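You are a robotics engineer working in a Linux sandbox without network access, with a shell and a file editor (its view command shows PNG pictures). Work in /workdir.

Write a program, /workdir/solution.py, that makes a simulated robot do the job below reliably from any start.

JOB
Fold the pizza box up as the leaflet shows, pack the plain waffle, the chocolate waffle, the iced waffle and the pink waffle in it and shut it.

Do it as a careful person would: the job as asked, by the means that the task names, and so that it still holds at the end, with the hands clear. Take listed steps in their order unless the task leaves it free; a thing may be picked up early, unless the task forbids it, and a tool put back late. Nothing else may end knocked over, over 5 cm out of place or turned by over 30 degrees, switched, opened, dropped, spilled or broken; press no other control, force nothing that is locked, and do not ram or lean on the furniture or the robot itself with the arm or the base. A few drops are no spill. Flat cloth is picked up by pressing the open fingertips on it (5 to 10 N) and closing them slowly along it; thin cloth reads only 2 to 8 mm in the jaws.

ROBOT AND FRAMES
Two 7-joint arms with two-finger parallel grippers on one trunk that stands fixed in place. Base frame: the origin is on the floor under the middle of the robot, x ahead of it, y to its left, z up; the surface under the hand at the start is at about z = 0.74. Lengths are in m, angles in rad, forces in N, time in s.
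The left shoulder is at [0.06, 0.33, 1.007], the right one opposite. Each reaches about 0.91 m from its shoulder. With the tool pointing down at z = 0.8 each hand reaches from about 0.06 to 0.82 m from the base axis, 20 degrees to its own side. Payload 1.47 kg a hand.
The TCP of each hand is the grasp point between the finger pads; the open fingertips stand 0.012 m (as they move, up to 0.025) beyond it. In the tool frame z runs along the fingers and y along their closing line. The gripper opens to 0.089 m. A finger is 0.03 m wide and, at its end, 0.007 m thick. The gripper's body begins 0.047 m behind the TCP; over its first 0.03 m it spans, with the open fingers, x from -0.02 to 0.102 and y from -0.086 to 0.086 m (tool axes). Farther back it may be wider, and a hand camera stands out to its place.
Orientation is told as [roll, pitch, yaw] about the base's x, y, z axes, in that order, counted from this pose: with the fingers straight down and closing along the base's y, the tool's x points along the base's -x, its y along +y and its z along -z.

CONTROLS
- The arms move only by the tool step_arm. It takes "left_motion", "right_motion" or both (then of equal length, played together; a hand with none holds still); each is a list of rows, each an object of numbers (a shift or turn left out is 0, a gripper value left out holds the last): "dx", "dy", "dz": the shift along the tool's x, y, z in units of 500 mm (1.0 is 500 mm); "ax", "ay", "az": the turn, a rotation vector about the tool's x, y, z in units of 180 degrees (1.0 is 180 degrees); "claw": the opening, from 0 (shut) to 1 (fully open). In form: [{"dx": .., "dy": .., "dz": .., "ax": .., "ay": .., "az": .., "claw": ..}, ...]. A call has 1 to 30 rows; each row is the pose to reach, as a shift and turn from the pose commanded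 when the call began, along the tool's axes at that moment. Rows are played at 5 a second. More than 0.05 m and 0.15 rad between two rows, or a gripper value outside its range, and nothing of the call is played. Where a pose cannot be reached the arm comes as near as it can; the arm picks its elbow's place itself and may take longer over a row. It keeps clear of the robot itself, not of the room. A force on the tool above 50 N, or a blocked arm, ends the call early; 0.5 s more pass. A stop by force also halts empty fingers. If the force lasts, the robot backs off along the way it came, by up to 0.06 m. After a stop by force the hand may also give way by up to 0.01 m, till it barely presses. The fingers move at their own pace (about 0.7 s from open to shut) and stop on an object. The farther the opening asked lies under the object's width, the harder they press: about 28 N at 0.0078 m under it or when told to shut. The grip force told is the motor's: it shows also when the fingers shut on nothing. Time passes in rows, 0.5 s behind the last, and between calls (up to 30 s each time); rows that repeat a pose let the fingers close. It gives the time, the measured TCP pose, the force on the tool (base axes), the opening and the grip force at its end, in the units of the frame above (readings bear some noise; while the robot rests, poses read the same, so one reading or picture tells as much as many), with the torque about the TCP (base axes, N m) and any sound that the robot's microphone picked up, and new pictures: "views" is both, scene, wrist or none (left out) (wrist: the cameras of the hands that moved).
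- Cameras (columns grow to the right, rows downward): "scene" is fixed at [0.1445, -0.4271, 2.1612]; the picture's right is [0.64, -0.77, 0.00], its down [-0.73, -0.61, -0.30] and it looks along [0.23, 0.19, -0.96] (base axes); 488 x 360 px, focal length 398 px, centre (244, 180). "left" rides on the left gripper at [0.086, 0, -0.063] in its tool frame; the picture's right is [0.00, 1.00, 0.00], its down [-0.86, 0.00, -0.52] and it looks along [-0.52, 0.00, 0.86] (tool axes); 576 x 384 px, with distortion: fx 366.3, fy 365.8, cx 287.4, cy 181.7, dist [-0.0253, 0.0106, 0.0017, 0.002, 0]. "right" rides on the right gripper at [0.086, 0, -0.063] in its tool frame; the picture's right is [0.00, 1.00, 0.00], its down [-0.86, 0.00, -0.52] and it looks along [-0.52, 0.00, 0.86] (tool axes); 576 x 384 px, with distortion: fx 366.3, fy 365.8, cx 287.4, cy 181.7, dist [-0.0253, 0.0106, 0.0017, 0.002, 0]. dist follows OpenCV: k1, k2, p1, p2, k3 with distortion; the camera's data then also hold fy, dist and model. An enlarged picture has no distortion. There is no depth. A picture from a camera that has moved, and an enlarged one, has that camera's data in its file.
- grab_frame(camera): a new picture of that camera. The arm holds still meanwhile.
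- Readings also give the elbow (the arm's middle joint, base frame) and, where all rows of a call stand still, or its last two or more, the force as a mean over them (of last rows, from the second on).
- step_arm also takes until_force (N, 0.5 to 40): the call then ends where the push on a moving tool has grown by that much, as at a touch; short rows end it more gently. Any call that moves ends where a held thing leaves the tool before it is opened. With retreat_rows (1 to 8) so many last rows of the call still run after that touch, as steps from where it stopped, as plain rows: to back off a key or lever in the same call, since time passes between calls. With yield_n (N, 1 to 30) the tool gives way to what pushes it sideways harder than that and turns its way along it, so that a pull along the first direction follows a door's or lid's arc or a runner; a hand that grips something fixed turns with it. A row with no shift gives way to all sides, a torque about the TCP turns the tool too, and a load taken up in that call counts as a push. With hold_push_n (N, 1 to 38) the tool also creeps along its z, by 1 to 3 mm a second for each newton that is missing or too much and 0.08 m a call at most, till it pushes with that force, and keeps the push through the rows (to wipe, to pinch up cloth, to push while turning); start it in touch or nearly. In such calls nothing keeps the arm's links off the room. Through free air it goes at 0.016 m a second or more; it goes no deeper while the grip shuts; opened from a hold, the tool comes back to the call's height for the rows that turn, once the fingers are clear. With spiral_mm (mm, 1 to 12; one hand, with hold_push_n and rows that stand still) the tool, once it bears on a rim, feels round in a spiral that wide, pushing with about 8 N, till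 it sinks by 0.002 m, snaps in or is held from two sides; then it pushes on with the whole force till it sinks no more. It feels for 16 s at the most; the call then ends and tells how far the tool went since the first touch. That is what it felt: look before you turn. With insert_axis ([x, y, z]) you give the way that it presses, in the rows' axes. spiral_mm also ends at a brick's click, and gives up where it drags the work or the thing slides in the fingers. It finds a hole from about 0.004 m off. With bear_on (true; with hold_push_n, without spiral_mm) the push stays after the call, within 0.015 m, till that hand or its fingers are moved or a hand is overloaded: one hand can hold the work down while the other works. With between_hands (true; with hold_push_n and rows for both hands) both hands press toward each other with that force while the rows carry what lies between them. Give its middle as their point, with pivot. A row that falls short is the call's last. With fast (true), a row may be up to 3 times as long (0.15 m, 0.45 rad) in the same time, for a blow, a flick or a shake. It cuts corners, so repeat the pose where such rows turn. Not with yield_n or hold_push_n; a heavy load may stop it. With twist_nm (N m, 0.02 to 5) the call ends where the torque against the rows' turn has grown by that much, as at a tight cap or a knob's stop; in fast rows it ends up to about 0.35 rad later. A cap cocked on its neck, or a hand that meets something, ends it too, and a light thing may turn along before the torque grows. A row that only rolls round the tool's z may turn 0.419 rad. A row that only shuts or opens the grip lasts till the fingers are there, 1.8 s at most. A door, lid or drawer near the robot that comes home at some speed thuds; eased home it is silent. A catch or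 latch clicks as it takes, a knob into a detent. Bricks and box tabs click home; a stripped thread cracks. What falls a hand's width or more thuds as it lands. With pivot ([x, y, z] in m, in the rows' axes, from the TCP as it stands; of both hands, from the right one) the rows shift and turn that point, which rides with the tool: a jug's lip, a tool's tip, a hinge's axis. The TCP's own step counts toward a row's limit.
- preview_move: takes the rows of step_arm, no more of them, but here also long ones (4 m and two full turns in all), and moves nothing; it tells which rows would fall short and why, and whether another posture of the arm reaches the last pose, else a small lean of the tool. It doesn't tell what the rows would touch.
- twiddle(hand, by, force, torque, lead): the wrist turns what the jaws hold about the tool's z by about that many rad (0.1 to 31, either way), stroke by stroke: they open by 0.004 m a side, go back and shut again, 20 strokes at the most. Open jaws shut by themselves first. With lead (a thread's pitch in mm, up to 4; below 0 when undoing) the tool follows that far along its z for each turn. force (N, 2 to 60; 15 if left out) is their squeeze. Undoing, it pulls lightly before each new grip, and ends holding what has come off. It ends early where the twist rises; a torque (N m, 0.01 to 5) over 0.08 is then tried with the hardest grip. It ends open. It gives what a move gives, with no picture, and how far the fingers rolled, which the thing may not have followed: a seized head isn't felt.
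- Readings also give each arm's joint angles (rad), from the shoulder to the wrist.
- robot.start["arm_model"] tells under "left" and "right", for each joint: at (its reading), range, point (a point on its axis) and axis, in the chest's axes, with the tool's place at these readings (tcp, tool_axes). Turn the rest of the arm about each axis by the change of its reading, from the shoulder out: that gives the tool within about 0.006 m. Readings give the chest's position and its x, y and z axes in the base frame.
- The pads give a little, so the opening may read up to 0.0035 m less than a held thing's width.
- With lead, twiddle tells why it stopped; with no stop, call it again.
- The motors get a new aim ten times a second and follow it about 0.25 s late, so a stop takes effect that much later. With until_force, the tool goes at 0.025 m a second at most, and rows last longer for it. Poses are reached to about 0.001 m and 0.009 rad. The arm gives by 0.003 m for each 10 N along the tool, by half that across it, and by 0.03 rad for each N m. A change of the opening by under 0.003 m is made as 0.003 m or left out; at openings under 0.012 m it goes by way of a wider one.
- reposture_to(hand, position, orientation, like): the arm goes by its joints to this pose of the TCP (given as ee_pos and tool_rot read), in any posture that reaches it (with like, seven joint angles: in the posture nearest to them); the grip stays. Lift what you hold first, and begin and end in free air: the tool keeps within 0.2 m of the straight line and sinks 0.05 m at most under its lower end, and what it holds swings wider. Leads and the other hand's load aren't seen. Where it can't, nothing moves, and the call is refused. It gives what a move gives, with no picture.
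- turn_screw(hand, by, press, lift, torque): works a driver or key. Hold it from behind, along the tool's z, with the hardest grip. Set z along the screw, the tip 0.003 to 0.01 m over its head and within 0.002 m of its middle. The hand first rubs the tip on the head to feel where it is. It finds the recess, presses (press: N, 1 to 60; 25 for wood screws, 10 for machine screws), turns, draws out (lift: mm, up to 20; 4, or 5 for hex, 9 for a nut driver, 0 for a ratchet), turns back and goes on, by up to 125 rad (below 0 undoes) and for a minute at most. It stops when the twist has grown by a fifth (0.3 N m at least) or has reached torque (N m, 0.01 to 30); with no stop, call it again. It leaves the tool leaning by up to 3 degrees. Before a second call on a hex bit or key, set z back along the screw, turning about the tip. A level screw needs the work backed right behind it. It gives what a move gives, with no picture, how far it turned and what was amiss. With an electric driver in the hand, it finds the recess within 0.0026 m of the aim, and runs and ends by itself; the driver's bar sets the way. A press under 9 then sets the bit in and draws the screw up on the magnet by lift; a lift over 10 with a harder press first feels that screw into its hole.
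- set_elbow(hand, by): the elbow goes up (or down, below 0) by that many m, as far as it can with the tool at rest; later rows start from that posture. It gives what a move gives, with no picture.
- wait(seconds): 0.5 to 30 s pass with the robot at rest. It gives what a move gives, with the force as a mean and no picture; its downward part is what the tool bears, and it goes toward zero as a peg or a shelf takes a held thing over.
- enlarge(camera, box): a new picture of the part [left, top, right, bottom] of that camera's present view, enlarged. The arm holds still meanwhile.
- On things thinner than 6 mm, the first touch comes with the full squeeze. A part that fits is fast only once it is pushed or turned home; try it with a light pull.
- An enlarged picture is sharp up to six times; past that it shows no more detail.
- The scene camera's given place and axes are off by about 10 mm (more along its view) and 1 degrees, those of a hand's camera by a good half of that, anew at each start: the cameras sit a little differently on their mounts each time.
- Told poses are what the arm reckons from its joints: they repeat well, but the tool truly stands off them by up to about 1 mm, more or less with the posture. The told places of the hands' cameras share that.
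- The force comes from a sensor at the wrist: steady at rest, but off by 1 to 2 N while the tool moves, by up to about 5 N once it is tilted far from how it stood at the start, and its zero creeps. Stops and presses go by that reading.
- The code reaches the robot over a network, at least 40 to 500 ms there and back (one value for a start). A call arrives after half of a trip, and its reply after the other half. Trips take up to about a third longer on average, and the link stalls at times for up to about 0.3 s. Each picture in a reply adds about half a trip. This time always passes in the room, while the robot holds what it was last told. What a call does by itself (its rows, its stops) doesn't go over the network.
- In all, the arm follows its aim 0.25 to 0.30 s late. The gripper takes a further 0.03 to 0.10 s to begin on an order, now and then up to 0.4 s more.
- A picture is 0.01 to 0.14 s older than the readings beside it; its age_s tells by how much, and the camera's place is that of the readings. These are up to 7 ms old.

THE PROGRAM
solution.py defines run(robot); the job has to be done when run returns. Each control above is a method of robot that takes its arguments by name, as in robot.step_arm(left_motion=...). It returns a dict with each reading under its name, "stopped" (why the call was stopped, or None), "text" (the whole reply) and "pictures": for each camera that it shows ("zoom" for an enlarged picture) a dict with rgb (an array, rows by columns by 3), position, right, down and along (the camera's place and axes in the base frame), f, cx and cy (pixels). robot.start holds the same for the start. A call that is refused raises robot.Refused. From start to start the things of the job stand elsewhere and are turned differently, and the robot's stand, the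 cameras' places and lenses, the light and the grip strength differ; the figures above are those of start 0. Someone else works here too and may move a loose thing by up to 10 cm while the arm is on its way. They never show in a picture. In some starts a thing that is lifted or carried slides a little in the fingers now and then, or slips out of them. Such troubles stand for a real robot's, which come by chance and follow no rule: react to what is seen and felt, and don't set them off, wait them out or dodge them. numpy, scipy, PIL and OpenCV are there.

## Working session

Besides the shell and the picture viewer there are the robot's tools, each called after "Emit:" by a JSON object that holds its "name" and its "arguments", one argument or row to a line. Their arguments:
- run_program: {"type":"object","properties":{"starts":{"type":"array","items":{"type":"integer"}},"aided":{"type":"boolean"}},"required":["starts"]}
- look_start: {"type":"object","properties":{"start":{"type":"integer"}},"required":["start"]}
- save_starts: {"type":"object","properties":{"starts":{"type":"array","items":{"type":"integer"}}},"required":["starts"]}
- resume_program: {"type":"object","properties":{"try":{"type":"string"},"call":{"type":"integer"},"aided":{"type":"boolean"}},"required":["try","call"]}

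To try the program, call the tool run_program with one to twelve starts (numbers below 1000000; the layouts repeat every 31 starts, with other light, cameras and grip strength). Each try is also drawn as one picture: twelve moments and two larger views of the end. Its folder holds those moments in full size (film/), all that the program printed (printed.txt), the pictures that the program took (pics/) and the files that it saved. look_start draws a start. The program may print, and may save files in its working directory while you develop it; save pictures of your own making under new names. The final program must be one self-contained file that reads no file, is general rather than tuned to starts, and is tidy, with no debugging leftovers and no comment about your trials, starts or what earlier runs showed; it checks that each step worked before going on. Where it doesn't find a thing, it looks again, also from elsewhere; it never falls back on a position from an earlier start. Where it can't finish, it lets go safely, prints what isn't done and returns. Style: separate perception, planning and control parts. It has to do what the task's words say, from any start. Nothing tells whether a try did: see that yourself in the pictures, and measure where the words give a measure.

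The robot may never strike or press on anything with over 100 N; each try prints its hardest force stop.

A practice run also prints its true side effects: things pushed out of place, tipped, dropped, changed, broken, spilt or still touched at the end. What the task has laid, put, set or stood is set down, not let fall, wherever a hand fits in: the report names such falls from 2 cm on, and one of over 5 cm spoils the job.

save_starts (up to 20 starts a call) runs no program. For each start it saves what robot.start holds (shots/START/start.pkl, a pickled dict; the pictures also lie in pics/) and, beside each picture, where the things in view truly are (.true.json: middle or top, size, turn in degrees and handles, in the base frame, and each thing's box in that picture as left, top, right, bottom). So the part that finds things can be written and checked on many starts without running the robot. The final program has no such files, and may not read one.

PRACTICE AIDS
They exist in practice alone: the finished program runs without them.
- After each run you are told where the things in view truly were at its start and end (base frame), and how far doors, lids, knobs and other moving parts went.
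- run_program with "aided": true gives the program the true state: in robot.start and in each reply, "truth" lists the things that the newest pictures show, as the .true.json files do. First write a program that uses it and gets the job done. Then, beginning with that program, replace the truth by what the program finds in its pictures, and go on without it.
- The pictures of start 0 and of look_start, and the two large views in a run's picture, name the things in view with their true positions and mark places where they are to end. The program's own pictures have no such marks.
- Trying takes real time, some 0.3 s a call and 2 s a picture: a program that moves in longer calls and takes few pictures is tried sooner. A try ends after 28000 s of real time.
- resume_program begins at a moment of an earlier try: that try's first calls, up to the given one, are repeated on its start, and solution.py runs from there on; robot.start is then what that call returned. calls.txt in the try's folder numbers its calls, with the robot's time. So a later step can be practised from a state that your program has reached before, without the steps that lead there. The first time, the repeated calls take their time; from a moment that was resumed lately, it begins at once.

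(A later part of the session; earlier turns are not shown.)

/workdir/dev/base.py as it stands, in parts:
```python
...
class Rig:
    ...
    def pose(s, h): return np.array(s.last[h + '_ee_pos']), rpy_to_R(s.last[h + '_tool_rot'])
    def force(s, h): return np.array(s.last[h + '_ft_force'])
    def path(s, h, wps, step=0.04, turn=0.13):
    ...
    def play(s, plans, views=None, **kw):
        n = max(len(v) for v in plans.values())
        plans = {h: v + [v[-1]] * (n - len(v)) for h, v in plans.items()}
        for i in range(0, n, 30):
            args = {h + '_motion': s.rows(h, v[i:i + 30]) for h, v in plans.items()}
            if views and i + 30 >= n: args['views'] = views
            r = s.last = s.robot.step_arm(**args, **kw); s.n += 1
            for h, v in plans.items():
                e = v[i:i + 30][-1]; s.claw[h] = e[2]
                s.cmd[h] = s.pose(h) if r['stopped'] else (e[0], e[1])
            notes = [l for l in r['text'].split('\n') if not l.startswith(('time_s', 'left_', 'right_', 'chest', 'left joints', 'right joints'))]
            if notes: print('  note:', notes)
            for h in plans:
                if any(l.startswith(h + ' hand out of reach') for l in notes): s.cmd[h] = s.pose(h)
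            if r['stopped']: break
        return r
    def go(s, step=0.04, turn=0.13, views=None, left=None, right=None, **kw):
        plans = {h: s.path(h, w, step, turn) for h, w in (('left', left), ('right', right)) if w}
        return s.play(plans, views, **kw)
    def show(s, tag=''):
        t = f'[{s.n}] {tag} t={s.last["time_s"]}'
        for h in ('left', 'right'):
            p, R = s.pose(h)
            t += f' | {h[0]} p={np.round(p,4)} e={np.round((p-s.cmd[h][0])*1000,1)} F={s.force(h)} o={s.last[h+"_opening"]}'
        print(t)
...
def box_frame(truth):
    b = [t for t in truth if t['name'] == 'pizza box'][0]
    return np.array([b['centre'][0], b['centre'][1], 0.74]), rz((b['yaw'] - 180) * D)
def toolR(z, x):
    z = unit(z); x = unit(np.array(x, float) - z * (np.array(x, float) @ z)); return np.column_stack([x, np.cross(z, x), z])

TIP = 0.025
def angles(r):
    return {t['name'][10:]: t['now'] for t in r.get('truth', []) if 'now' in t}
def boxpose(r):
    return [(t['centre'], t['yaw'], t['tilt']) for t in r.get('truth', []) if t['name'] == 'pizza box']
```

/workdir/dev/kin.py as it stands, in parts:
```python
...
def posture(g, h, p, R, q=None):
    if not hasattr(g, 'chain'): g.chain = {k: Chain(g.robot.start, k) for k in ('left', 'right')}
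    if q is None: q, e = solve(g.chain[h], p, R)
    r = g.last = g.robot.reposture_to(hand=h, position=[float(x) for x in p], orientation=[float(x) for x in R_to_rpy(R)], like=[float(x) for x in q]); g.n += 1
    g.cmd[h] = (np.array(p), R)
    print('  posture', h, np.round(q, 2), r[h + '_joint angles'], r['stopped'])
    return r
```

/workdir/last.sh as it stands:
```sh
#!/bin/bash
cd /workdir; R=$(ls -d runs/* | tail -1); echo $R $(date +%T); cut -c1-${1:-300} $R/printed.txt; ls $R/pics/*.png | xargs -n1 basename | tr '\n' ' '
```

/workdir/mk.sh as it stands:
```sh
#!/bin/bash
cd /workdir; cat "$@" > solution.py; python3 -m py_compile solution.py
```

Emit:
{"name": "run_program", "arguments": {
  "starts": [21],
  "aided": true
}}

```text
start 21: the program ran to its end; ended at 30 s after 11 calls; force stops 0; side effects: picnic is still touched; picnic left side is still touched; picture: runs/007_start21/film.png
truly, at the start (base frame, m): pizza box middle [0.503, -0.113, 0.741], turned 180.0 degrees; plain waffle middle [0.554, 0.261, 0.757], turned 6.0 degrees; pizza box inside top [0.503, -0.115, 0.743], turned 180.0 degrees; chocolate waffle middle [0.466, 0.256, 0.757], turned 1.0 degrees; iced waffle middle [0.547, 0.386, 0.757], turned -1.0 degrees; pink waffle middle [0.459, 0.381, 0.757], turned 5.0 degrees; pizza box right front ear middle [0.378, 0.02, 0.741], turned to -0.0 degrees (shut 90.0, open 0.0); waffle board middle [0.506, 0.321, 0.744], turned 3.0 degrees; pizza box right side middle [0.378, -0.113, 0.741], turned to 0.0 degrees (shut 90.0, open 0.0); pizza box front wall middle [0.503, 0.018, 0.741], turned to -0.0 degrees (shut 90.0, open 0.0); pizza box wall top middle [0.503, 0.045, 0.741], turned to 0.0 degrees (shut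 90.0, open 0.0); pizza box inner wall middle [0.503, 0.072, 0.741], turned to 0.0 degrees (shut 90.0, open 0.0); pizza box right back ear middle [0.378, -0.243, 0.741], turned to 0.0 degrees (shut 90.0, open 0.0); pizza box back wall middle [0.503, -0.244, 0.741], turned to -0.0 degrees (shut 90.0, open 0.0); pizza box left front ear middle [0.629, 0.02, 0.741], turned to -0.0 degrees (shut 90.0, open 0.0); pizza box left side middle [0.629, -0.113, 0.741], turned to 0.0 degrees (shut 90.0, open 0.0)
truly, at the end (base frame, m): pizza box middle [0.503, -0.113, 0.741], turned 180.0 degrees; plain waffle middle [0.554, 0.261, 0.757], turned 6.0 degrees; pizza box inside top [0.503, -0.115, 0.743], turned 180.0 degrees; chocolate waffle middle [0.466, 0.256, 0.757], turned 1.0 degrees; iced waffle middle [0.547, 0.386, 0.757], turned -1.0 degrees; pink waffle middle [0.459, 0.381, 0.757], turned 5.0 degrees; pizza box front wall middle [0.503, 0.018, 0.742], turned to 0.0 degrees (shut 90.0, open 0.0); pizza box left side middle [0.629, -0.113, 0.741], turned to -0.0 degrees (shut 90.0, open 0.0); pizza box wall top middle [0.503, 0.045, 0.742], turned to -0.0 degrees (shut 90.0, open 0.0); pizza box left back ear middle [0.629, -0.243, 0.742], turned to 0.0 degrees (shut 90.0, open 0.0); pizza box inner wall middle [0.503, 0.072, 0.742], turned to -0.0 degrees (shut 90.0, open 0.0); pizza box right front ear middle [0.378, 0.019, 0.742], turned to 0.0 degrees (shut 90.0, open 0.0); pizza box left front ear middle [0.629, 0.019, 0.742], turned to 0.0 degrees (shut 90.0, open 0.0); pizza box right side middle [0.378, -0.113, 0.742], turned to 0.0 degrees (shut 90.0, open 0.0); pizza box back wall middle [0.503, -0.244, 0.741], turned to 0.0 degrees (shut 90.0, open 0.0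); pizza box left lid wing middle [0.619, -0.373, 0.742], turned to 0.0 degrees (shut 90.0, open 0.0)
truly, parts that move: pizza box right front ear turns from 90 (shut) to 0 (open) degrees: -0 at the start, -0 to -0 on the way, 0 at the end; pizza box right side turns from 90 (shut) to 0 (open) degrees: 0 at the start, 0 to 0 on the way, 0 at the end; pizza box front wall turns from 90 (shut) to 0 (open) degrees: -0 at the start, -0 to -0 on the way, 0 at the end; pizza box wall top turns from 90 (shut) to 0 (open) degrees: 0 at the start, 0 to 0 on the way, -0 at the end; pizza box inner wall turns from 90 (shut) to 0 (open) degrees: 0 at the start, 0 to 0 on the way, -0 at the end; pizza box right back ear turns from 90 (shut) to 0 (open) degrees: 0 at the start, 0 to 0 on the way, 0 at the end; pizza box back wall turns from 90 (shut) to 0 (open) degrees: -0 at the start, -0 to -0 on the way, 0 at the end; pizza box left front ear turns from 90 (shut) to 0 (open) degrees: -0 at the start, -0 to -0 on the way, 0 at the end
9.6 | l p=[ 0.503  -0.0304  0.9114] e=[ 0.   0.1 -0.3] F=[-0.8 -0.1  0.5] o=0.0889 | r p=[ 0.5631 -0.2729  0.9644] e=[ 0.1  0.1 -0.6] F=[-0.2  0.   0. ] o=0.0889
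[3]  t=11.5 | l p=[ 0.503  -0.0305  0.9114] e=[ 0.  -0.  -0.3] F=[-0.7  0.   0.2] o=0.0 | r p=[ 0.5631 -0.2728  0.9644] e=[ 0.1  0.2 -0.6] F=[ 0.1  0.1 -0.1] o=0.0
[4]  t=14.1 | l p=[ 0.5027 -0.03    0.7817] e=[-0.3  0.5  0. ] F=[-0.1 -0.2 -0.2] o=0.0 | r p=[ 0.6679 -0.173   0.7768] e=[-0.1  0.  -0.2] F=[ 0.  -0.1 -0.3] o=0.0
  note: ["stopped in row 9 (left hand): the force on the tool changed by as much as was asked; the commanded pose now lies on the row's line, as far along as the tool got"]
[5] hold t=17.2 | l p=[ 0.5039 -0.0309  0.7663] e=[0. 0. 0.] F=[-1.2  1.2  3.1] o=0.0 | r p=[ 0.6678 -0.173   0.7773] e=[-0.2  0.   0.3] F=[ 0.  -0.2 -0.1] o=0.0
  note: ["stopped in row 15 (right hand): the force on the tool changed by as much as was asked; the commanded pose now lies on the row's line, as far along as the tool got"]
[6] table t=20.9 | l p=[ 0.5028 -0.0303  0.7664] e=[-1.1  0.6  0.1] F=[ 0.6 -0.2  1.7] o=0.0 | r p=[ 0.6675 -0.1729  0.765 ] e=[0. 0. 0.] F=[-0.1 -0.1  0.4] o=0.0
[7] rest t=22.1 | l p=[ 0.5028 -0.0303  0.7664] e=[-1.1  0.6  0.1] F=[-0.2  0.1  1.3] o=0.0 | r p=[ 0.6676 -0.1729  0.765 ] e=[0.1 0.  0. ] F=[0.1 0.  0.2] o=0.0
[8] up t=23.3 | l p=[ 0.5028 -0.0303  0.7664] e=[-1.1  0.6  0.1] F=[-0.6  0.3  1.3] o=0.0 | r p=[ 0.6676 -0.1729  0.765 ] e=[ 0.1  0.  -0.5] F=[ 0.1 -0.1  0.1] o=0.0
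[9] up t=24.5 | l p=[ 0.5028 -0.0304  0.7664] e=[-1.1  0.5  0.1] F=[-0.4  0.   1. ] o=0.0 | r p=[ 0.6677 -0.1727  0.766 ] e=[0.2 0.2 0. ] F=[ 0.1 -0.3  0.1] o=0.0
[10] up t=25.6 | l p=[ 0.5028 -0.0304  0.7664] e=[-1.1  0.5  0.1] F=[-0.4  0.3  1.1] o=0.0 | r p=[ 0.6677 -0.1727  0.7659] e=[ 0.2  0.2 -0.6] F=[ 0.1 -0.2  0. ] o=0.0
  note: ["stopped in row 14 (right hand): the force on the tool changed by as much as was asked; the commanded pose now lies on the row's line, as far along as the tool got"]
[11] edge t=29.3 | l p=[ 0.5029 -0.0302  0.7665] e=[-1.   0.7  0.2] F=[0.2 0.2 0.2] o=0.0 | r p=[ 0.6552 -0.1731  0.7675] e=[0. 0. 0.] F=[-1.2 -1.1  2.8] o=0.0
{'front wall': 0.0, 'left side': -0.0, 'wall top': -0.0, 'left back ear': 0.0, 'inner wall': -0.0, 'right front ear': 0.0, 'left front ear': 0.0, 'right side': 0.0, 'back wall': 0.0, 'left lid wing': 0.0} [([0.503, -0.113, 0.741], 180.0, 0)]
[0.419, 0.541, 0.202, 2.032, 0.902, 0.426, -0.229] [0.342, 0.738, -0.105, 1.578, 0.098, 0.833, 1.766]
```

```bash
cd /workdir; ./last.sh 400
```

```text
runs/007_start21 19:28:46
  posture right [ 0.27  0.13 -0.17  1.9   0.02  1.12  1.67] [0.276, 0.127, -0.173, 1.897, 0.028, 1.121, 1.66] None
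[1]  t=5.5 | l p=[0.4108 0.3409 1.0521] e=[0. 0. 0.] F=[-0.2 -0.3 -0.1] o=0.0889 | r p=[ 0.5632 -0.2732  0.9642] e=[ 0.2 -0.2 -0.8] F=[0.1 0.  0.1] o=0.0889
  posture left [0.48 0.24 0.09 2.02 0.67 0.7  0.08] [0.529, 0.237, 0.038, 2.019, 0.693, 0.707, 0.066] None
[2]  t=9.6 | l p=[ 0.503  -0.0304  0.9114] e=[ 0.   0.1 -0.3] F=[-0.8 -0.1  0.5] o=0.0889 | r p=[ 0.5631 -0.2729  0.9644] e=[ 0.1  0.1 -0.6] F=[-0.2  0.   0. ] o=0.0889
[3]  t=11.5 | l p=[ 0.503  -0.0305  0.9114] e=[ 0.  -0.  -0.3] F=[-0.7  0.   0.2] o=0.0 | r p=[ 0.5631 -0.2728  0.9644] e=[ 0.1  0.2 -0.6] F=[ 0.1  0.1 -0.1] o=0.0
[4]  t=14.1 | l p=[ 0.5027 -0.03    0.7817] e=[-0.3  0.5  0. ] F=[-0.1 -0.2 -0.2] o=0.0 | r p=[ 0.6679 -0.173   0.7768] e=[-0.1  0.  -0.2] F=[ 0.  -0.1 -0.3] o=0.0
  note: ["stopped in row 9 (left hand): the force on the tool changed by as much as was asked; the commanded pose now lies on the row's line, as far along as the tool got"]
[5] hold t=17.2 | l p=[ 0.5039 -0.0309  0.7663] e=[0. 0. 0.] F=[-1.2  1.2  3.1] o=0.0 | r p=[ 0.6678 -0.173   0.7773] e=[-0.2  0.   0.3] F=[ 0.  -0.2 -0.1] o=0.0
  note: ["stopped in row 15 (right hand): the force on the tool changed by as much as was asked; the commanded pose now lies on the row's line, as far along as the tool got"]
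[6] table t=20.9 | l p=[ 0.5028 -0.0303  0.7664] e=[-1.1  0.6  0.1] F=[ 0.6 -0.2  1.7] o=0.0 | r p=[ 0.6675 -0.1729  0.765 ] e=[0. 0. 0.] F=[-0.1 -0.1  0.4] o=0.0
[7] rest t=22.1 | l p=[ 0.5028 -0.0303  0.7664] e=[-1.1  0.6  0.1] F=[-0.2  0.1  1.3] o=0.0 | r p=[ 0.6676 -0.1729  0.765 ] e=[0.1 0.  0. ] F=[0.1 0.  0.2] o=0.0
[8] up t=23.3 | l p=[ 0.5028 -0.0303  0.7664] e=[-1.1  0.6  0.1] F=[-0.6  0.3  1.3] o=0.0 | r p=[ 0.6676 -0.1729  0.765 ] e=[ 0.1  0.  -0.5] F=[ 0.1 -0.1  0.1] o=0.0
[9] up t=24.5 | l p=[ 0.5028 -0.0304  0.7664] e=[-1.1  0.5  0.1] F=[-0.4  0.   1. ] o=0.0 | r p=[ 0.6677 -0.1727  0.766 ] e=[0.2 0.2 0. ] F=[ 0.1 -0.3  0.1] o=0.0
[10] up t=25.6 | l p=[ 0.5028 -0.0304  0.7664] e=[-1.1  0.5  0.1] F=[-0.4  0.3  1.1] o=0.0 | r p=[ 0.6677 -0.1727  0.7659] e=[ 0.2  0.2 -0.6] F=[ 0.1 -0.2  0. ] o=0.0
  note: ["stopped in row 14 (right hand): the force on the tool changed by as much as was asked; the commanded pose now lies on the row's line, as far along as the tool got"]
[11] edge t=29.3 | l p=[ 0.5029 -0.0302  0.7665] e=[-1.   0.7  0.2] F=[0.2 0.2 0.2] o=0.0 | r p=[ 0.6552 -0.1731  0.7675] e=[0. 0. 0.] F=[-1.2 -1.1  2.8] o=0.0
{'front wall': 0.0, 'left side': -0.0, 'wall top': -0.0, 'left back ear': 0.0, 'inner wall': -0.0, 'right front ear': 0.0, 'left front ear': 0.0, 'right side': 0.0, 'back wall': 0.0, 'left lid wing': 0.0} [([0.503, -0.113, 0.741], 180.0, 0)]
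[0.419, 0.541, 0.202, 2.032, 0.902, 0.426, -0.229] [0.342, 0.738, -0.105, 1.578, 0.098, 0.833, 1.766]
000_left.png 000_right.png 000_scene.png 006_left.png 006_right.png 006_scene.png 014_right.png 014_scene.png 
```

```bash
cd /workdir; cat >> dev/base.py <<'E'
def tipz(op): return 0.0128 + np.sqrt(0.055 ** 2 - (op / 2 - 0.009) ** 2) - 0.042039
def pad(pt, R, side, op=0.0889):
    """TCP that puts the tip edge of the pad of the finger on tool-y side `side` at pt"""
    return np.array(pt) - R @ [0, side * op / 2, tipz(op)]
E
cat > dev/e3.py <<'E'
def run(robot):
    g = Rig(robot); o, B = box_frame(robot.start['truth'])
    W = lambda u, v, z: o + B @ np.array([u, v, z]) / 1000
    tcp = lambda tip, R: tip - R[:, 2] * TIP
    Rl = toolR(B @ [0, -0.5, -0.866], B @ [1, 0, 0])
    Rr = toolR(B @ [-np.sin(4 * D), 0, -np.cos(4 * D)], B @ [0, -1, 0])
    sd = np.sign(Rr[:, 1] @ B[:, 0])
    F = lambda u, v, z: pad(W(u, v, z), Rr, sd)
    posture(g, 'right', F(160, -60, 150), Rr); g.show()
    posture(g, 'left', tcp(W(0, 70, 150), Rl), Rl); g.show()
    r = g.go(left=[(tcp(W(0, 70, 8), Rl), Rl, 0)], right=[(F(158, -60, 8), Rr)]); g.show()
    r = g.go(left=[(None, None)] * 10, hold_push_n=15, bear_on=True); g.show('hold')
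    r = g.go(right=[(F(158, -60, -5), Rr)], until_force=2, step=0.001); g.show('table')
    print('pad at', (g.pose('right')[0] - F(0, 0, 0)) * 1000)
    r = g.go(right=[(g.cmd['right'][0] + B @ [-0.015, 0, 0], None)], until_force=4, step=0.001, views='both'); g.show('edge')
    p0 = (g.pose('right')[0] - F(0, 0, 0)) * 1000
    print('pad at', p0, angles(r), boxpose(r))
    L = p0[0] - 101.5 - 1.5
    for a0, a1 in ((0, 0), (0, 10), (10, 20), (20, 40)):
        wp = [(F(101.5 + L * np.cos(a * D), -60, p0[2] + L * np.sin(a * D)), Rr) for a in np.linspace(a0, a1, 4)]
        r = g.go(right=wp, views='scene'); g.show(f'arc {a1}'); print(angles(r).get('left side'), boxpose(r))
    r = g.go(right=[(F(165, -60, 35), Rr)], views='both'); g.show('off'); print(angles(r), boxpose(r))
E
./mk.sh dev/base.py dev/kin.py dev/e3.py
```

```text
(no output)
```

Emit:
{"name": "run_program", "arguments": {
  "starts": [21],
  "aided": true
}}

```text
start 21: the program ran to its end; ended at 31 s after 11 calls; force stops 0; side effects: picnic is still touched; picture: runs/008_start21/film.png
truly, at the start (base frame, m): pizza box middle [0.503, -0.113, 0.741], turned 180.0 degrees; plain waffle middle [0.554, 0.261, 0.757], turned 6.0 degrees; pizza box inside top [0.503, -0.115, 0.743], turned 180.0 degrees; chocolate waffle middle [0.466, 0.256, 0.757], turned 1.0 degrees; iced waffle middle [0.547, 0.386, 0.757], turned -1.0 degrees; pink waffle middle [0.459, 0.381, 0.757], turned 5.0 degrees; pizza box right front ear middle [0.378, 0.02, 0.741], turned to -0.0 degrees (shut 90.0, open 0.0); waffle board middle [0.506, 0.321, 0.744], turned 3.0 degrees; pizza box right side middle [0.378, -0.113, 0.741], turned to 0.0 degrees (shut 90.0, open 0.0); pizza box front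 wall middle [0.503, 0.018, 0.741], turned to -0.0 degrees (shut 90.0, open 0.0); pizza box wall top middle [0.503, 0.045, 0.741], turned to 0.0 degrees (shut 90.0, open 0.0); pizza box inner wall middle [0.503, 0.072, 0.741], turned to 0.0 degrees (shut 90.0, open 0.0); pizza box right back ear middle [0.378, -0.243, 0.741], turned to 0.0 degrees (shut 90.0, open 0.0); pizza box back wall middle [0.503, -0.244, 0.741], turned to -0.0 degrees (shut 90.0, open 0.0); pizza box left front ear middle [0.629, 0.02, 0.741], turned to -0.0 degrees (shut 90.0, open 0.0); pizza box left side middle [0.629, -0.113, 0.741], turned to 0.0 degrees (shut 90.0, open 0.0)
truly, at the end (base frame, m): pizza box middle [0.505, -0.118, 0.741], turned 179.0 degrees; plain waffle middle [0.554, 0.261, 0.757], turned 6.0 degrees; pizza box inside top [0.505, -0.12, 0.743], turned 179.0 degrees; chocolate waffle middle [0.466, 0.256, 0.757], turned 1.0 degrees; iced waffle middle [0.547, 0.386, 0.757], turned -1.0 degrees; pink waffle middle [0.459, 0.381, 0.757], turned 5.0 degrees; pizza box front wall middle [0.506, 0.012, 0.742], turned to 0.0 degrees (shut 90.0, open 0.0); pizza box left side middle [0.63, -0.12, 0.742], turned to 0.9 degrees (shut 90.0, open 0.0); pizza box wall top middle [0.507, 0.04, 0.742], turned to -0.0 degrees (shut 90.0, open 0.0); pizza box left back ear middle [0.629, -0.25, 0.742], turned to 0.0 degrees (shut 90.0, open 0.0); pizza box inner wall middle [0.507, 0.067, 0.742], turned to -0.0 degrees (shut 90.0, open 0.0); pizza box right front ear middle [0.381, 0.016, 0.742], turned to 0.0 degrees (shut 90.0, open 0.0); pizza box left front ear middle [0.632, 0.012, 0.742], turned to 0.0 degrees (shut 90.0, open 0.0); pizza box right side middle [0.379,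 -0.117, 0.742], turned to 0.0 degrees (shut 90.0, open 0.0); pizza box back wall middle [0.503, -0.249, 0.741], turned to 0.0 degrees (shut 90.0, open 0.0); pizza box left lid wing middle [0.617, -0.379, 0.742], turned to 0.0 degrees (shut 90.0, open 0.0)
truly, parts that move: pizza box right front ear turns from 90 (shut) to 0 (open) degrees: -0 at the start, -0 to -0 on the way, 0 at the end; pizza box right side turns from 90 (shut) to 0 (open) degrees: 0 at the start, 0 to 0 on the way, 0 at the end; pizza box front wall turns from 90 (shut) to 0 (open) degrees: -0 at the start, -0 to -0 on the way, 0 at the end; pizza box wall top turns from 90 (shut) to 0 (open) degrees: 0 at the start, 0 to 0 on the way, -0 at the end; pizza box inner wall turns from 90 (shut) to 0 (open) degrees: 0 at the start, 0 to 0 on the way, -0 at the end; pizza box right back ear turns from 90 (shut) to 0 (open) degrees: 0 at the start, 0 to 0 on the way, 0 at the end; pizza box back wall turns from 90 (shut) to 0 (open) degrees: -0 at the start, -0 to -0 on the way, 0 at the end; pizza box left front ear turns from 90 (shut) to 0 (open) degrees: -0 at the start, -0 to -0 on the way, 0 at the end
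 1. ] F=[-0.1  0.  -0.1] o=0.0889
[4] hold t=15.6 | l p=[ 0.5061 -0.0373  0.7652] e=[ 3.1 -6.8 -4.5] F=[-2.   4.6 13.4] o=0.0 | r p=[ 0.6181 -0.1727  0.765 ] e=[0.5 0.3 1.1] F=[-0.2  0.  -0.1] o=0.0889
  note: ["stopped in row 11 (right hand): the force on the tool changed by as much as was asked; the commanded pose now lies on the row's line, as far along as the tool got"]
[5] table t=18.6 | l p=[ 0.5061 -0.0373  0.7651] e=[ 3.1 -6.8 -4.6] F=[-2.4  5.3 14.7] o=0.0 | r p=[ 0.6178 -0.1729  0.7559] e=[0. 0. 0.] F=[-0.1 -0.3  0.1] o=0.0889
pad at [ 1.58247993e+02 -5.99000000e+01  1.84048534e-02]
  note: ["stopped in row 11 (right hand): the force on the tool changed by as much as was asked; the commanded pose now lies on the row's line, as far along as the tool got"]
[6] edge t=21.6 | l p=[ 0.506  -0.0381  0.7653] e=[ 3.  -7.6 -4.4] F=[-2.2  4.6 14.7] o=0.0 | r p=[ 0.6113 -0.1731  0.7559] e=[0. 0. 0.] F=[0.2 0.  0.1] o=0.0889
pad at [ 1.51747993e+02 -6.01000000e+01  1.84048534e-02] {'front wall': 0.0, 'left side': 0.9, 'left back ear': 0.0, 'wall top': -0.0, 'inner wall': -0.0, 'back wall': 0.0, 'right front ear': 0.0, 'left front ear': 0.0, 'right side': 0.0, 'left lid wing': 0.0} [([0.505, -0.118, 0.741], 180.0, 0)]
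[7] arc 0 t=23.4 | l p=[ 0.506  -0.0383  0.7653] e=[ 3.  -7.8 -4.4] F=[-2.1  4.3 14.6] o=0.0 | r p=[ 0.6107 -0.1731  0.7564] e=[ 0.9 -0.1  0.5] F=[ 3.7 -0.4 -0.2] o=0.0889
0.7 [([0.505, -0.118, 0.741], 180.0, 0)]
[8] arc 10 t=25.1 | l p=[ 0.5059 -0.0388  0.7651] e=[ 2.9 -8.3 -4.6] F=[-2.1  3.7 14.4] o=0.0 | r p=[ 0.6088 -0.1726  0.7637] e=[-0.3  0.4 -0.7] F=[ 0.1  0.2 -0.1] o=0.0889
0.9 [([0.505, -0.118, 0.741], 179.0, 0)]
[9] arc 20 t=26.8 | l p=[ 0.5059 -0.0388  0.7651] e=[ 2.9 -8.3 -4.6] F=[-2.1  3.4 14.4] o=0.0 | r p=[ 0.6062 -0.1723  0.7723] e=[-0.7  0.7 -0.3] F=[ 0.  -0.4  0.1] o=0.0889
0.9 [([0.505, -0.118, 0.741], 179.0, 0)]
[10] arc 40 t=29.3 | l p=[ 0.506  -0.0388  0.7651] e=[ 3.  -8.3 -4.6] F=[-2.1  3.5 14.3] o=0.0 | r p=[ 0.5979 -0.1727  0.7866] e=[-0.5  0.3 -0.6] F=[ 0.2 -0.2 -0.2] o=0.0889
0.9 [([0.505, -0.118, 0.741], 179.0, 0)]
[11] off t=30.4 | l p=[ 0.5059 -0.0389  0.7651] e=[ 2.9 -8.4 -4.6] F=[-2.2  3.4 14.6] o=0.0 | r p=[ 0.6242 -0.173   0.7888] e=[-0.4  0.  -2.1] F=[0.3 0.1 0.3] o=0.0889
{'front wall': 0.0, 'left side': 0.9, 'wall top': -0.0, 'left back ear': 0.0, 'inner wall': -0.0, 'right front ear': 0.0, 'left front ear': 0.0, 'right side': 0.0, 'back wall': 0.0, 'left lid wing': 0.0} [([0.505, -0.118, 0.741], 179.0, 0)]
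```

```bash
cd /workdir; ./last.sh 400
```

```text
runs/008_start21 19:30:47
  posture right [ 0.34  0.48 -0.09  1.56  0.06  1.17  1.8 ] [0.356, 0.478, -0.112, 1.564, 0.077, 1.169, 1.791] None
[1]  t=5.7 | l p=[0.4108 0.3409 1.0522] e=[0.  0.  0.1] F=[0.3 0.  0.1] o=0.0889 | r p=[ 0.6194 -0.1728  0.9061] e=[-0.2  0.2  0.2] F=[ 0.  -0.1  0. ] o=0.0889
  posture left [0.48 0.24 0.09 2.02 0.67 0.7  0.08] [0.476, 0.241, 0.093, 2.016, 0.672, 0.707, 0.08] None
[2]  t=10.5 | l p=[ 0.504  -0.0298  0.9114] e=[ 1.   0.7 -0.3] F=[-0.2 -0.1  0. ] o=0.0889 | r p=[ 0.6195 -0.1728  0.9058] e=[-0.1  0.2 -0.1] F=[-0.2  0.   0.1] o=0.0889
[3]  t=12.9 | l p=[ 0.5032 -0.031   0.7704] e=[ 0.2 -0.5  0.7] F=[-0.2  0.3  0. ] o=0.0 | r p=[ 0.6183 -0.1727  0.7649] e=[0.7 0.3 1. ] F=[-0.1  0.  -0.1] o=0.0889
[4] hold t=15.6 | l p=[ 0.5061 -0.0373  0.7652] e=[ 3.1 -6.8 -4.5] F=[-2.   4.6 13.4] o=0.0 | r p=[ 0.6181 -0.1727  0.765 ] e=[0.5 0.3 1.1] F=[-0.2  0.  -0.1] o=0.0889
  note: ["stopped in row 11 (right hand): the force on the tool changed by as much as was asked; the commanded pose now lies on the row's line, as far along as the tool got"]
[5] table t=18.6 | l p=[ 0.5061 -0.0373  0.7651] e=[ 3.1 -6.8 -4.6] F=[-2.4  5.3 14.7] o=0.0 | r p=[ 0.6178 -0.1729  0.7559] e=[0. 0. 0.] F=[-0.1 -0.3  0.1] o=0.0889
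pad at [ 1.58247993e+02 -5.99000000e+01  1.84048534e-02]
  note: ["stopped in row 11 (right hand): the force on the tool changed by as much as was asked; the commanded pose now lies on the row's line, as far along as the tool got"]
[6] edge t=21.6 | l p=[ 0.506  -0.0381  0.7653] e=[ 3.  -7.6 -4.4] F=[-2.2  4.6 14.7] o=0.0 | r p=[ 0.6113 -0.1731  0.7559] e=[0. 0. 0.] F=[0.2 0.  0.1] o=0.0889
pad at [ 1.51747993e+02 -6.01000000e+01  1.84048534e-02] {'front wall': 0.0, 'left side': 0.9, 'left back ear': 0.0, 'wall top': -0.0, 'inner wall': -0.0, 'back wall': 0.0, 'right front ear': 0.0, 'left front ear': 0.0, 'right side': 0.0, 'left lid wing': 0.0} [([0.505, -0.118, 0.741], 180.0, 0)]
[7] arc 0 t=23.4 | l p=[ 0.506  -0.0383  0.7653] e=[ 3.  -7.8 -4.4] F=[-2.1  4.3 14.6] o=0.0 | r p=[ 0.6107 -0.1731  0.7564] e=[ 0.9 -0.1  0.5] F=[ 3.7 -0.4 -0.2] o=0.0889
0.7 [([0.505, -0.118, 0.741], 180.0, 0)]
[8] arc 10 t=25.1 | l p=[ 0.5059 -0.0388  0.7651] e=[ 2.9 -8.3 -4.6] F=[-2.1  3.7 14.4] o=0.0 | r p=[ 0.6088 -0.1726  0.7637] e=[-0.3  0.4 -0.7] F=[ 0.1  0.2 -0.1] o=0.0889
0.9 [([0.505, -0.118, 0.741], 179.0, 0)]
[9] arc 20 t=26.8 | l p=[ 0.5059 -0.0388  0.7651] e=[ 2.9 -8.3 -4.6] F=[-2.1  3.4 14.4] o=0.0 | r p=[ 0.6062 -0.1723  0.7723] e=[-0.7  0.7 -0.3] F=[ 0.  -0.4  0.1] o=0.0889
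0.9 [([0.505, -0.118, 0.741], 179.0, 0)]
[10] arc 40 t=29.3 | l p=[ 0.506  -0.0388  0.7651] e=[ 3.  -8.3 -4.6] F=[-2.1  3.5 14.3] o=0.0 | r p=[ 0.5979 -0.1727  0.7866] e=[-0.5  0.3 -0.6] F=[ 0.2 -0.2 -0.2] o=0.0889
0.9 [([0.505, -0.118, 0.741], 179.0, 0)]
[11] off t=30.4 | l p=[ 0.5059 -0.0389  0.7651] e=[ 2.9 -8.4 -4.6] F=[-2.2  3.4 14.6] o=0.0 | r p=[ 0.6242 -0.173   0.7888] e=[-0.4  0.  -2.1] F=[0.3 0.1 0.3] o=0.0889
{'front wall': 0.0, 'left side': 0.9, 'wall top': -0.0, 'left back ear': 0.0, 'inner wall': -0.0, 'right front ear': 0.0, 'left front ear': 0.0, 'right side': 0.0, 'back wall': 0.0, 'left lid wing': 0.0} [([0.505, -0.118, 0.741], 179.0, 0)]
000_left.png 000_right.png 000_scene.png 009_right.png 009_scene.png 010_scene.png 011_scene.png 012_scene.png 013_scene.png 014_right.png 014_scene.png 
```

```bash
cd /workdir; cat >> dev/base.py <<'E'
_log = open('log.txt', 'w')
_print = print
def print(*a):
    _print(*a, file=_log); _log.flush()
np.set_printoptions(precision=1, suppress=True, linewidth=200)
E
python3 - <<'E'
s=open('/workdir/dev/base.py').read()
s=s.replace("if notes: print('  note:', notes)","notes = [l for l in notes if 'changed by as much as was asked' not in l]\n            if notes: print('  note:', notes)")
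s=s.replace("""p={np.round(p,4)} e={np.round((p-s.cmd[h][0])*1000,1)} F={s.force(h)} o={s.last[h+"_opening"]}'""","""p={(p-[0,0,.74])*1000} e={(p-s.cmd[h][0])*1000} F={s.force(h)} o={s.last[h+"_opening"]}'""")
s=s.replace("def force(s, h): return np.array(s.last[h + '_ft_force'])","def force(s, h): return np.array(s.last.get(h + '_mean force', s.last[h + '_ft_force']))")
open('/workdir/dev/base.py','w').write(s)
E
cat > last.sh <<'E'
#!/bin/bash
cd /workdir; R=$(ls -d runs/* | tail -1); echo $R $(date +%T); cut -c1-${1:-300} $R/log.txt; tail -5 $R/printed.txt | cut -c1-300
E
cat > dev/e3.py <<'E'
def run(robot):
    g = Rig(robot); o, B = box_frame(robot.start['truth'])
    W = lambda u, v, z: o + B @ np.array([u, v, z]) / 1000
    tcp = lambda tip, R: tip - R[:, 2] * TIP
    Rl = toolR(B @ [0, -0.5, -0.866], B @ [1, 0, 0])
    Rr = toolR(B @ [-np.sin(4 * D), 0, -np.cos(4 * D)], B @ [0, -1, 0])
    sd = np.sign(Rr[:, 1] @ B[:, 0])
    F = lambda u, v, z: pad(W(u, v, z), Rr, sd)
    at = lambda: (g.pose('right')[0] - F(0, 0, 0)) * 1000
    posture(g, 'right', F(160, -60, 150), Rr)
    posture(g, 'left', tcp(W(0, 70, 150), Rl), Rl)
    r = g.go(left=[(tcp(W(0, 70, 12), Rl), Rl, 0)], right=[(F(158, -60, 8), Rr)]); g.show()
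    r = g.go(left=[(tcp(W(0, 70, -5), Rl), Rl, 0)], until_force=3, step=0.002); g.show('touch')
    r = g.go(left=[(g.cmd['left'][0] - [0, 0, 0.005], None)] * 3, step=0.002); g.show('hold')
    for pre, z0 in ((2, 0.3), (4, 0.0)):
        r = g.go(right=[(F(158, -60, 30), Rr), (F(158, -60, 5), Rr), (F(158, -60, z0), Rr), (F(152, -60, z0), Rr)]); g.show('down')
        u = 149.8 - pre
        r = g.go(right=[(F(u, -60, z0), Rr)] * 3, step=0.001); print(at(), g.force('right'), g.force('left'))
        for z in (0.7, 1.4, 2, 3, 4, 6, 8, 12):
            r = g.go(right=[(F(u - z * z / 96, -60, z0 + z), Rr)] * 3, step=0.0005, views='scene'); print(z, at(), g.force('right'), g.force('left'), angles(r).get('left side'), boxpose(r))
            if abs(g.force('right')[0]) < 0.5: break
        if (angles(r).get('left side') or 0) > 5: break
    r = g.go(right=[(F(165, -60, 35), Rr)], views='both'); g.show('off'); print(angles(r), boxpose(r))
E
./mk.sh dev/base.py dev/kin.py dev/e3.py
```

```text
(no output)
```

Emit:
{"name": "run_program", "arguments": {
  "starts": [21],
  "aided": true
}}

```text
start 21: the program ran to its end; ended at 40 s after 18 calls; force stops 0; side effects: picnic is still touched; picture: runs/009_start21/film.png
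truly, at the start (base frame, m): pizza box middle [0.503, -0.113, 0.741], turned 180.0 degrees; plain waffle middle [0.554, 0.261, 0.757], turned 6.0 degrees; pizza box inside top [0.503, -0.115, 0.743], turned 180.0 degrees; chocolate waffle middle [0.466, 0.256, 0.757], turned 1.0 degrees; iced waffle middle [0.547, 0.386, 0.757], turned -1.0 degrees; pink waffle middle [0.459, 0.381, 0.757], turned 5.0 degrees; pizza box right front ear middle [0.378, 0.02, 0.741], turned to -0.0 degrees (shut 90.0, open 0.0); waffle board middle [0.506, 0.321, 0.744], turned 3.0 degrees; pizza box right side middle [0.378, -0.113, 0.741], turned to 0.0 degrees (shut 90.0, open 0.0); pizza box front wall middle [0.503, 0.018, 0.741], turned to -0.0 degrees (shut 90.0, open 0.0); pizza box wall top middle [0.503, 0.045, 0.741], turned to 0.0 degrees (shut 90.0, open 0.0); pizza box inner wall middle [0.503, 0.072, 0.741], turned to 0.0 degrees (shut 90.0, open 0.0); pizza box right back ear middle [0.378, -0.243, 0.741], turned to 0.0 degrees (shut 90.0, open 0.0); pizza box back wall middle [0.503, -0.244, 0.741], turned to -0.0 degrees (shut 90.0, open 0.0); pizza box left front ear middle [0.629, 0.02, 0.741], turned to -0.0 degrees (shut 90.0, open 0.0); pizza box left side middle [0.629, -0.113, 0.741], turned to 0.0 degrees (shut 90.0, open 0.0)
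truly, at the end (base frame, m): pizza box middle [0.501, -0.113, 0.741], turned 179.0 degrees; plain waffle middle [0.554, 0.261, 0.757], turned 6.0 degrees; pizza box inside top [0.501, -0.115, 0.743], turned 179.0 degrees; chocolate waffle middle [0.466, 0.256, 0.757], turned 1.0 degrees; iced waffle middle [0.547, 0.386, 0.757], turned -1.0 degrees; pink waffle middle [0.459, 0.381, 0.757], turned 5.0 degrees; pizza box front wall middle [0.503, 0.018, 0.742], turned to 0.0 degrees (shut 90.0, open 0.0); pizza box left side middle [0.627, -0.115, 0.742], turned to 0.3 degrees (shut 90.0, open 0.0); pizza box wall top middle [0.504, 0.045, 0.742], turned to -0.0 degrees (shut 90.0, open 0.0); pizza box left back ear middle [0.625, -0.245, 0.742], turned to 0.0 degrees (shut 90.0, open 0.0); pizza box inner wall middle [0.504, 0.072, 0.742], turned to -0.0 degrees (shut 90.0, open 0.0); pizza box left front ear middle [0.629, 0.017, 0.742], turned to 0.0 degrees (shut 90.0, open 0.0); pizza box right front ear middle [0.378, 0.021, 0.742], turned to 0.0 degrees (shut 90.0, open 0.0); pizza box back wall middle [0.499, -0.244, 0.741], turned to -0.0 degrees (shut 90.0, open 0.0); pizza box right side middle [0.376, -0.111, 0.742], turned to 0.0 degrees (shut 90.0, open 0.0); pizza box left lid wing middle [0.613, -0.375, 0.742], turned to 0.0 degrees (shut 90.0, open 0.0)
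truly, parts that move: pizza box right front ear turns from 90 (shut) to 0 (open) degrees: -0 at the start, -0 to -0 on the way, 0 at the end; pizza box right side turns from 90 (shut) to 0 (open) degrees: 0 at the start, 0 to 0 on the way, 0 at the end; pizza box front wall turns from 90 (shut) to 0 (open) degrees: -0 at the start, -0 to -0 on the way, 0 at the end; pizza box wall top turns from 90 (shut) to 0 (open) degrees: 0 at the start, 0 to 0 on the way, -0 at the end; pizza box inner wall turns from 90 (shut) to 0 (open) degrees: 0 at the start, 0 to 0 on the way, -0 at the end; pizza box right back ear turns from 90 (shut) to 0 (open) degrees: 0 at the start, 0 to 0 on the way, 0 at the end; pizza box back wall turns from 90 (shut) to 0 (open) degrees: -0 at the start, -0 to -0 on the way, -0 at the end; pizza box left front ear turns from 90 (shut) to 0 (open) degrees: -0 at the start, -0 to -0 on the way, 0 at the end
```

```bash
cd /workdir; ./last.sh 400
```

```text
runs/009_start21 19:33:05
  posture right [ 0.3  0.5 -0.1  1.6  0.1  1.2  1.8] [0.356, 0.478, -0.112, 1.564, 0.077, 1.169, 1.791] None
  posture left [0.5 0.2 0.1 2.  0.7 0.7 0.1] [0.476, 0.241, 0.093, 2.016, 0.672, 0.707, 0.08] None
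[3]  t=12.9 | l p=[503.2 -30.9  34.1] e=[ 0.2 -0.4  0.4] F=[-0.2  0.3  0.1] o=0.0 | r p=[ 617.5 -173.2   24.2] e=[-0.1 -0.2  0.3] F=[ 0.1 -0.1 -0.1] o=0.0889
[4] touch t=14.8 | l p=[503.6 -30.5  26.6] e=[0. 0. 0.] F=[-0.4  0.4  0.9] o=0.0 | r p=[ 617.5 -173.2   24.2] e=[-0.1 -0.2  0.3] F=[ 0.1 -0.2 -0.1] o=0.0889
[5] hold t=16.6 | l p=[503.6 -30.9  25.9] e=[ 0.  -0.4  4.3] F=[-1.4  0.9  6.5] o=0.0 | r p=[ 617.4 -173.2   24.3] e=[-0.2 -0.2  0.4] F=[ 0.  -0.1 -0.1] o=0.0889
[6] down t=18.2 | l p=[503.6 -30.9  26. ] e=[ 0.  -0.4  4.4] F=[-1.2  0.7  6.3] o=0.0 | r p=[ 611.4 -173.4   16.5] e=[-0.2 -0.4  0.3] F=[-0.1 -0.2  0. ] o=0.0889
[148.9 -60.1   1.8] [ 1.4 -0.3  2.3] [-1.4  0.8  6.5]
0.7 [148.1 -60.3   2.3] [1.4 0.3 2.4] [-1.4  0.8  6.5] -0.0 [([0.504, -0.113, 0.741], 180.0, 0)]
1.4 [147.8 -60.3   2.4] [ 0.6 -0.   2. ] [-1.3  0.8  6.5] -0.0 [([0.504, -0.113, 0.741], 180.0, 0)]
2 [147.6 -60.3   2.7] [ 0.2 -0.2  0.8] [-1.3  0.8  6.5] -0.0 [([0.504, -0.113, 0.741], 180.0, 0)]
[11] down t=27.0 | l p=[503.7 -30.9  26. ] e=[ 0.1 -0.4  4.4] F=[-1.2  0.7  6.4] o=0.0 | r p=[ 611.3 -173.2   16.3] e=[-0.3 -0.2  0.4] F=[0.2 0.  0.1] o=0.0889
[146.8 -62.    1.1] [ 3.7 -1.4 -0.2] [-2.3  1.2  6.9]
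0.7 [146.8 -61.9   1.2] [ 3.5 -1.6 -0.6] [-2.4  1.1  7. ] 0.7 [([0.501, -0.113, 0.741], 179.0, 0)]
1.4 [146.6 -62.1   1.9] [ 3.5 -1.5 -1.1] [-2.4  1.1  7. ] 1.7 [([0.501, -0.113, 0.741], 179.0, 0)]
2 [146.5 -62.1   1.9] [ 3.4 -1.5 -1.1] [-2.4  1.1  7. ] 1.7 [([0.501, -0.113, 0.741], 179.0, 0)]
3 [145.1 -60.4   3.6] [ 1.  -0.5 -0.1] [-2.3  1.   6.8] 0.3 [([0.501, -0.113, 0.741], 179.0, 0)]
4 [145.3 -60.4   4.8] [ 0.3 -0.2 -0.1] [-2.3  1.   6.8] 0.3 [([0.501, -0.113, 0.741], 179.0, 0)]
[18] off t=39.6 | l p=[503.  -31.5  26. ] e=[-0.6 -1.   4.4] F=[-2.6  1.   7.2] o=0.0 | r p=[ 625.1 -173.4   52.3] e=[ 0.5 -0.4  1.4] F=[ 0.1 -0.4  0.2] o=0.0889
{'front wall': 0.0, 'left side': 0.3, 'wall top': -0.0, 'left back ear': 0.0, 'inner wall': -0.0, 'left front ear': 0.0, 'right front ear': 0.0, 'right side': 0.0, 'back wall': -0.0, 'left lid wing': 0.0} [([0.501, -0.113, 0.741], 179.0, 0)]
```

```bash
cd /workdir; cat > dev/e4.py <<'E'
def run(robot):
    g = Rig(robot); o, B = box_frame(robot.start['truth'])
    W = lambda u, v, z: o + B @ np.array([u, v, z]) / 1000
    tcp = lambda tip, R: tip - R[:, 2] * TIP
    Rl = toolR(B @ [0, -0.5, -0.866], B @ [1, 0, 0])
    Rr = toolR(B @ [np.sin(30 * D), 0, -np.cos(30 * D)], B @ [0, -1, 0])
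    sd = -np.sign(Rr[:, 1] @ B[:, 0])
    F = lambda u, v, z: pad(W(u, v, z), Rr, sd)
    at = lambda: (g.pose('right')[0] - F(0, 0, 0)) * 1000
    posture(g, 'right', F(-165, -60, 120), Rr)
    posture(g, 'left', tcp(W(0, 70, 150), Rl), Rl)
    r = g.go(left=[(tcp(W(-20, 70, 12), Rl), Rl, 0)], right=[(F(-160, -60, -12), Rr)]); g.show()
    r = g.go(left=[(tcp(W(-20, 70, -5), Rl), Rl, 0)], until_force=3, step=0.002); g.show('touch')
    r = g.go(left=[(g.cmd['left'][0] - [0, 0, 0.010], None)] * 3, step=0.002); g.show('hold')
    def probe(u, z):
        r = g.go(right=[(F(u, -60, z), Rr)] * 5, step=0.004, views='scene'); print((round(u), round(z)), at(), np.round(g.force('right'), 2).tolist(), angles(r).get('right side'), boxpose(r))
    probe(-150, -12)
    for u, z in ((-143, -10), (-140, -9), (-138, -6), (-137, -2), (-135, 5), (-130, 12)): probe(u, z)
    probe(-150, 5)
    for u, z in ((-125, 12), (-115, 20)): probe(u, z)
    probe(-150, 15)
    for u, z in ((-105, 22), (-90, 22)): probe(u, z)
    probe(-125, 22)
    for u, z in ((-75, 18), (-65, 12)): probe(u, z)
    probe(-125, 22)
    r = g.last = robot.wait(seconds=20)
    probe(-125, 22)
E
./mk.sh dev/base.py dev/kin.py dev/e4.py
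```

```text
(no output)
```

Emit:
{"name": "run_program", "arguments": {
  "starts": [21],
  "aided": true
}}

```text
start 21: the program ran to its end; ended at 89 s after 24 calls; force stops 0; side effects: picnic is still touched; picture: runs/010_start21/film.png
truly, at the start (base frame, m): pizza box middle [0.503, -0.113, 0.741], turned 180.0 degrees; plain waffle middle [0.554, 0.261, 0.757], turned 6.0 degrees; pizza box inside top [0.503, -0.115, 0.743], turned 180.0 degrees; chocolate waffle middle [0.466, 0.256, 0.757], turned 1.0 degrees; iced waffle middle [0.547, 0.386, 0.757], turned -1.0 degrees; pink waffle middle [0.459, 0.381, 0.757], turned 5.0 degrees; pizza box right front ear middle [0.378, 0.02, 0.741], turned to -0.0 degrees (shut 90.0, open 0.0); waffle board middle [0.506, 0.321, 0.744], turned 3.0 degrees; pizza box right side middle [0.378, -0.113, 0.741], turned to 0.0 degrees (shut 90.0, open 0.0); pizza box front wall middle [0.503, 0.018, 0.741], turned to -0.0 degrees (shut 90.0, open 0.0); pizza box wall top middle [0.503, 0.045, 0.741], turned to 0.0 degrees (shut 90.0, open 0.0); pizza box inner wall middle [0.503, 0.072, 0.741], turned to 0.0 degrees (shut 90.0, open 0.0); pizza box right back ear middle [0.378, -0.243, 0.741], turned to 0.0 degrees (shut 90.0, open 0.0); pizza box back wall middle [0.503, -0.244, 0.741], turned to -0.0 degrees (shut 90.0, open 0.0); pizza box left front ear middle [0.629, 0.02, 0.741], turned to -0.0 degrees (shut 90.0, open 0.0); pizza box left side middle [0.629, -0.113, 0.741], turned to 0.0 degrees (shut 90.0, open 0.0)
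truly, at the end (base frame, m): pizza box middle [0.511, -0.114, 0.741], turned -178.0 degrees; plain waffle middle [0.554, 0.261, 0.757], turned 6.0 degrees; pizza box inside top [0.511, -0.115, 0.743], turned -178.0 degrees; chocolate waffle middle [0.466, 0.256, 0.757], turned 1.0 degrees; iced waffle middle [0.547, 0.386, 0.757], turned -1.0 degrees; pink waffle middle [0.459, 0.381, 0.757], turned 5.0 degrees; pizza box front wall middle [0.507, 0.017, 0.742], turned to 1.0 degrees (shut 90.0, open 0.0); pizza box right side middle [0.385, -0.117, 0.741], turned to 0.0 degrees (shut 90.0, open 0.0); pizza box wall top middle [0.506, 0.044, 0.742], turned to -0.0 degrees (shut 90.0, open 0.0); pizza box right back ear middle [0.389, -0.247, 0.742], turned to 0.0 degrees (shut 90.0, open 0.0); pizza box inner wall middle [0.506, 0.071, 0.743], turned to -0.0 degrees (shut 90.0, open 0.0); pizza box right front ear middle [0.382, 0.015, 0.742], turned to 1.3 degrees (shut 90.0, open 0.0); pizza box back wall middle [0.514, -0.244, 0.742], turned to 0.5 degrees (shut 90.0, open 0.0); pizza box left front ear middle [0.632, 0.022, 0.742], turned to 1.3 degrees (shut 90.0, open 0.0); pizza box left side middle [0.636, -0.11, 0.742], turned to 0.0 degrees (shut 90.0, open 0.0); pizza box right lid wing middle [0.402, -0.376, 0.742], turned to 0.0 degrees (shut 90.0, open 0.0)
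truly, parts that move: pizza box right front ear turns from 90 (shut) to 0 (open) degrees: -0 at the start, -0 to 2.1 on the way, 1.3 at the end; pizza box right side turns from 90 (shut) to 0 (open) degrees: 0 at the start, 0 to 13.3 on the way, 0 at the end; pizza box front wall turns from 90 (shut) to 0 (open) degrees: -0 at the start, -0 to 3.1 on the way, 1 at the end; pizza box wall top turns from 90 (shut) to 0 (open) degrees: 0 at the start, 0 to 0 on the way, -0 at the end; pizza box inner wall turns from 90 (shut) to 0 (open) degrees: 0 at the start, 0 to 0 on the way, -0 at the end; pizza box right back ear turns from 90 (shut) to 0 (open) degrees: 0 at the start, 0 to 0 on the way, 0 at the end; pizza box back wall turns from 90 (shut) to 0 (open) degrees: -0 at the start, -2.6 to 0.5 on the way, 0.5 at the end; pizza box left front ear turns from 90 (shut) to 0 (open) degrees: -0 at the start, -0 to 2.9 on the way, 1.3 at the end
```

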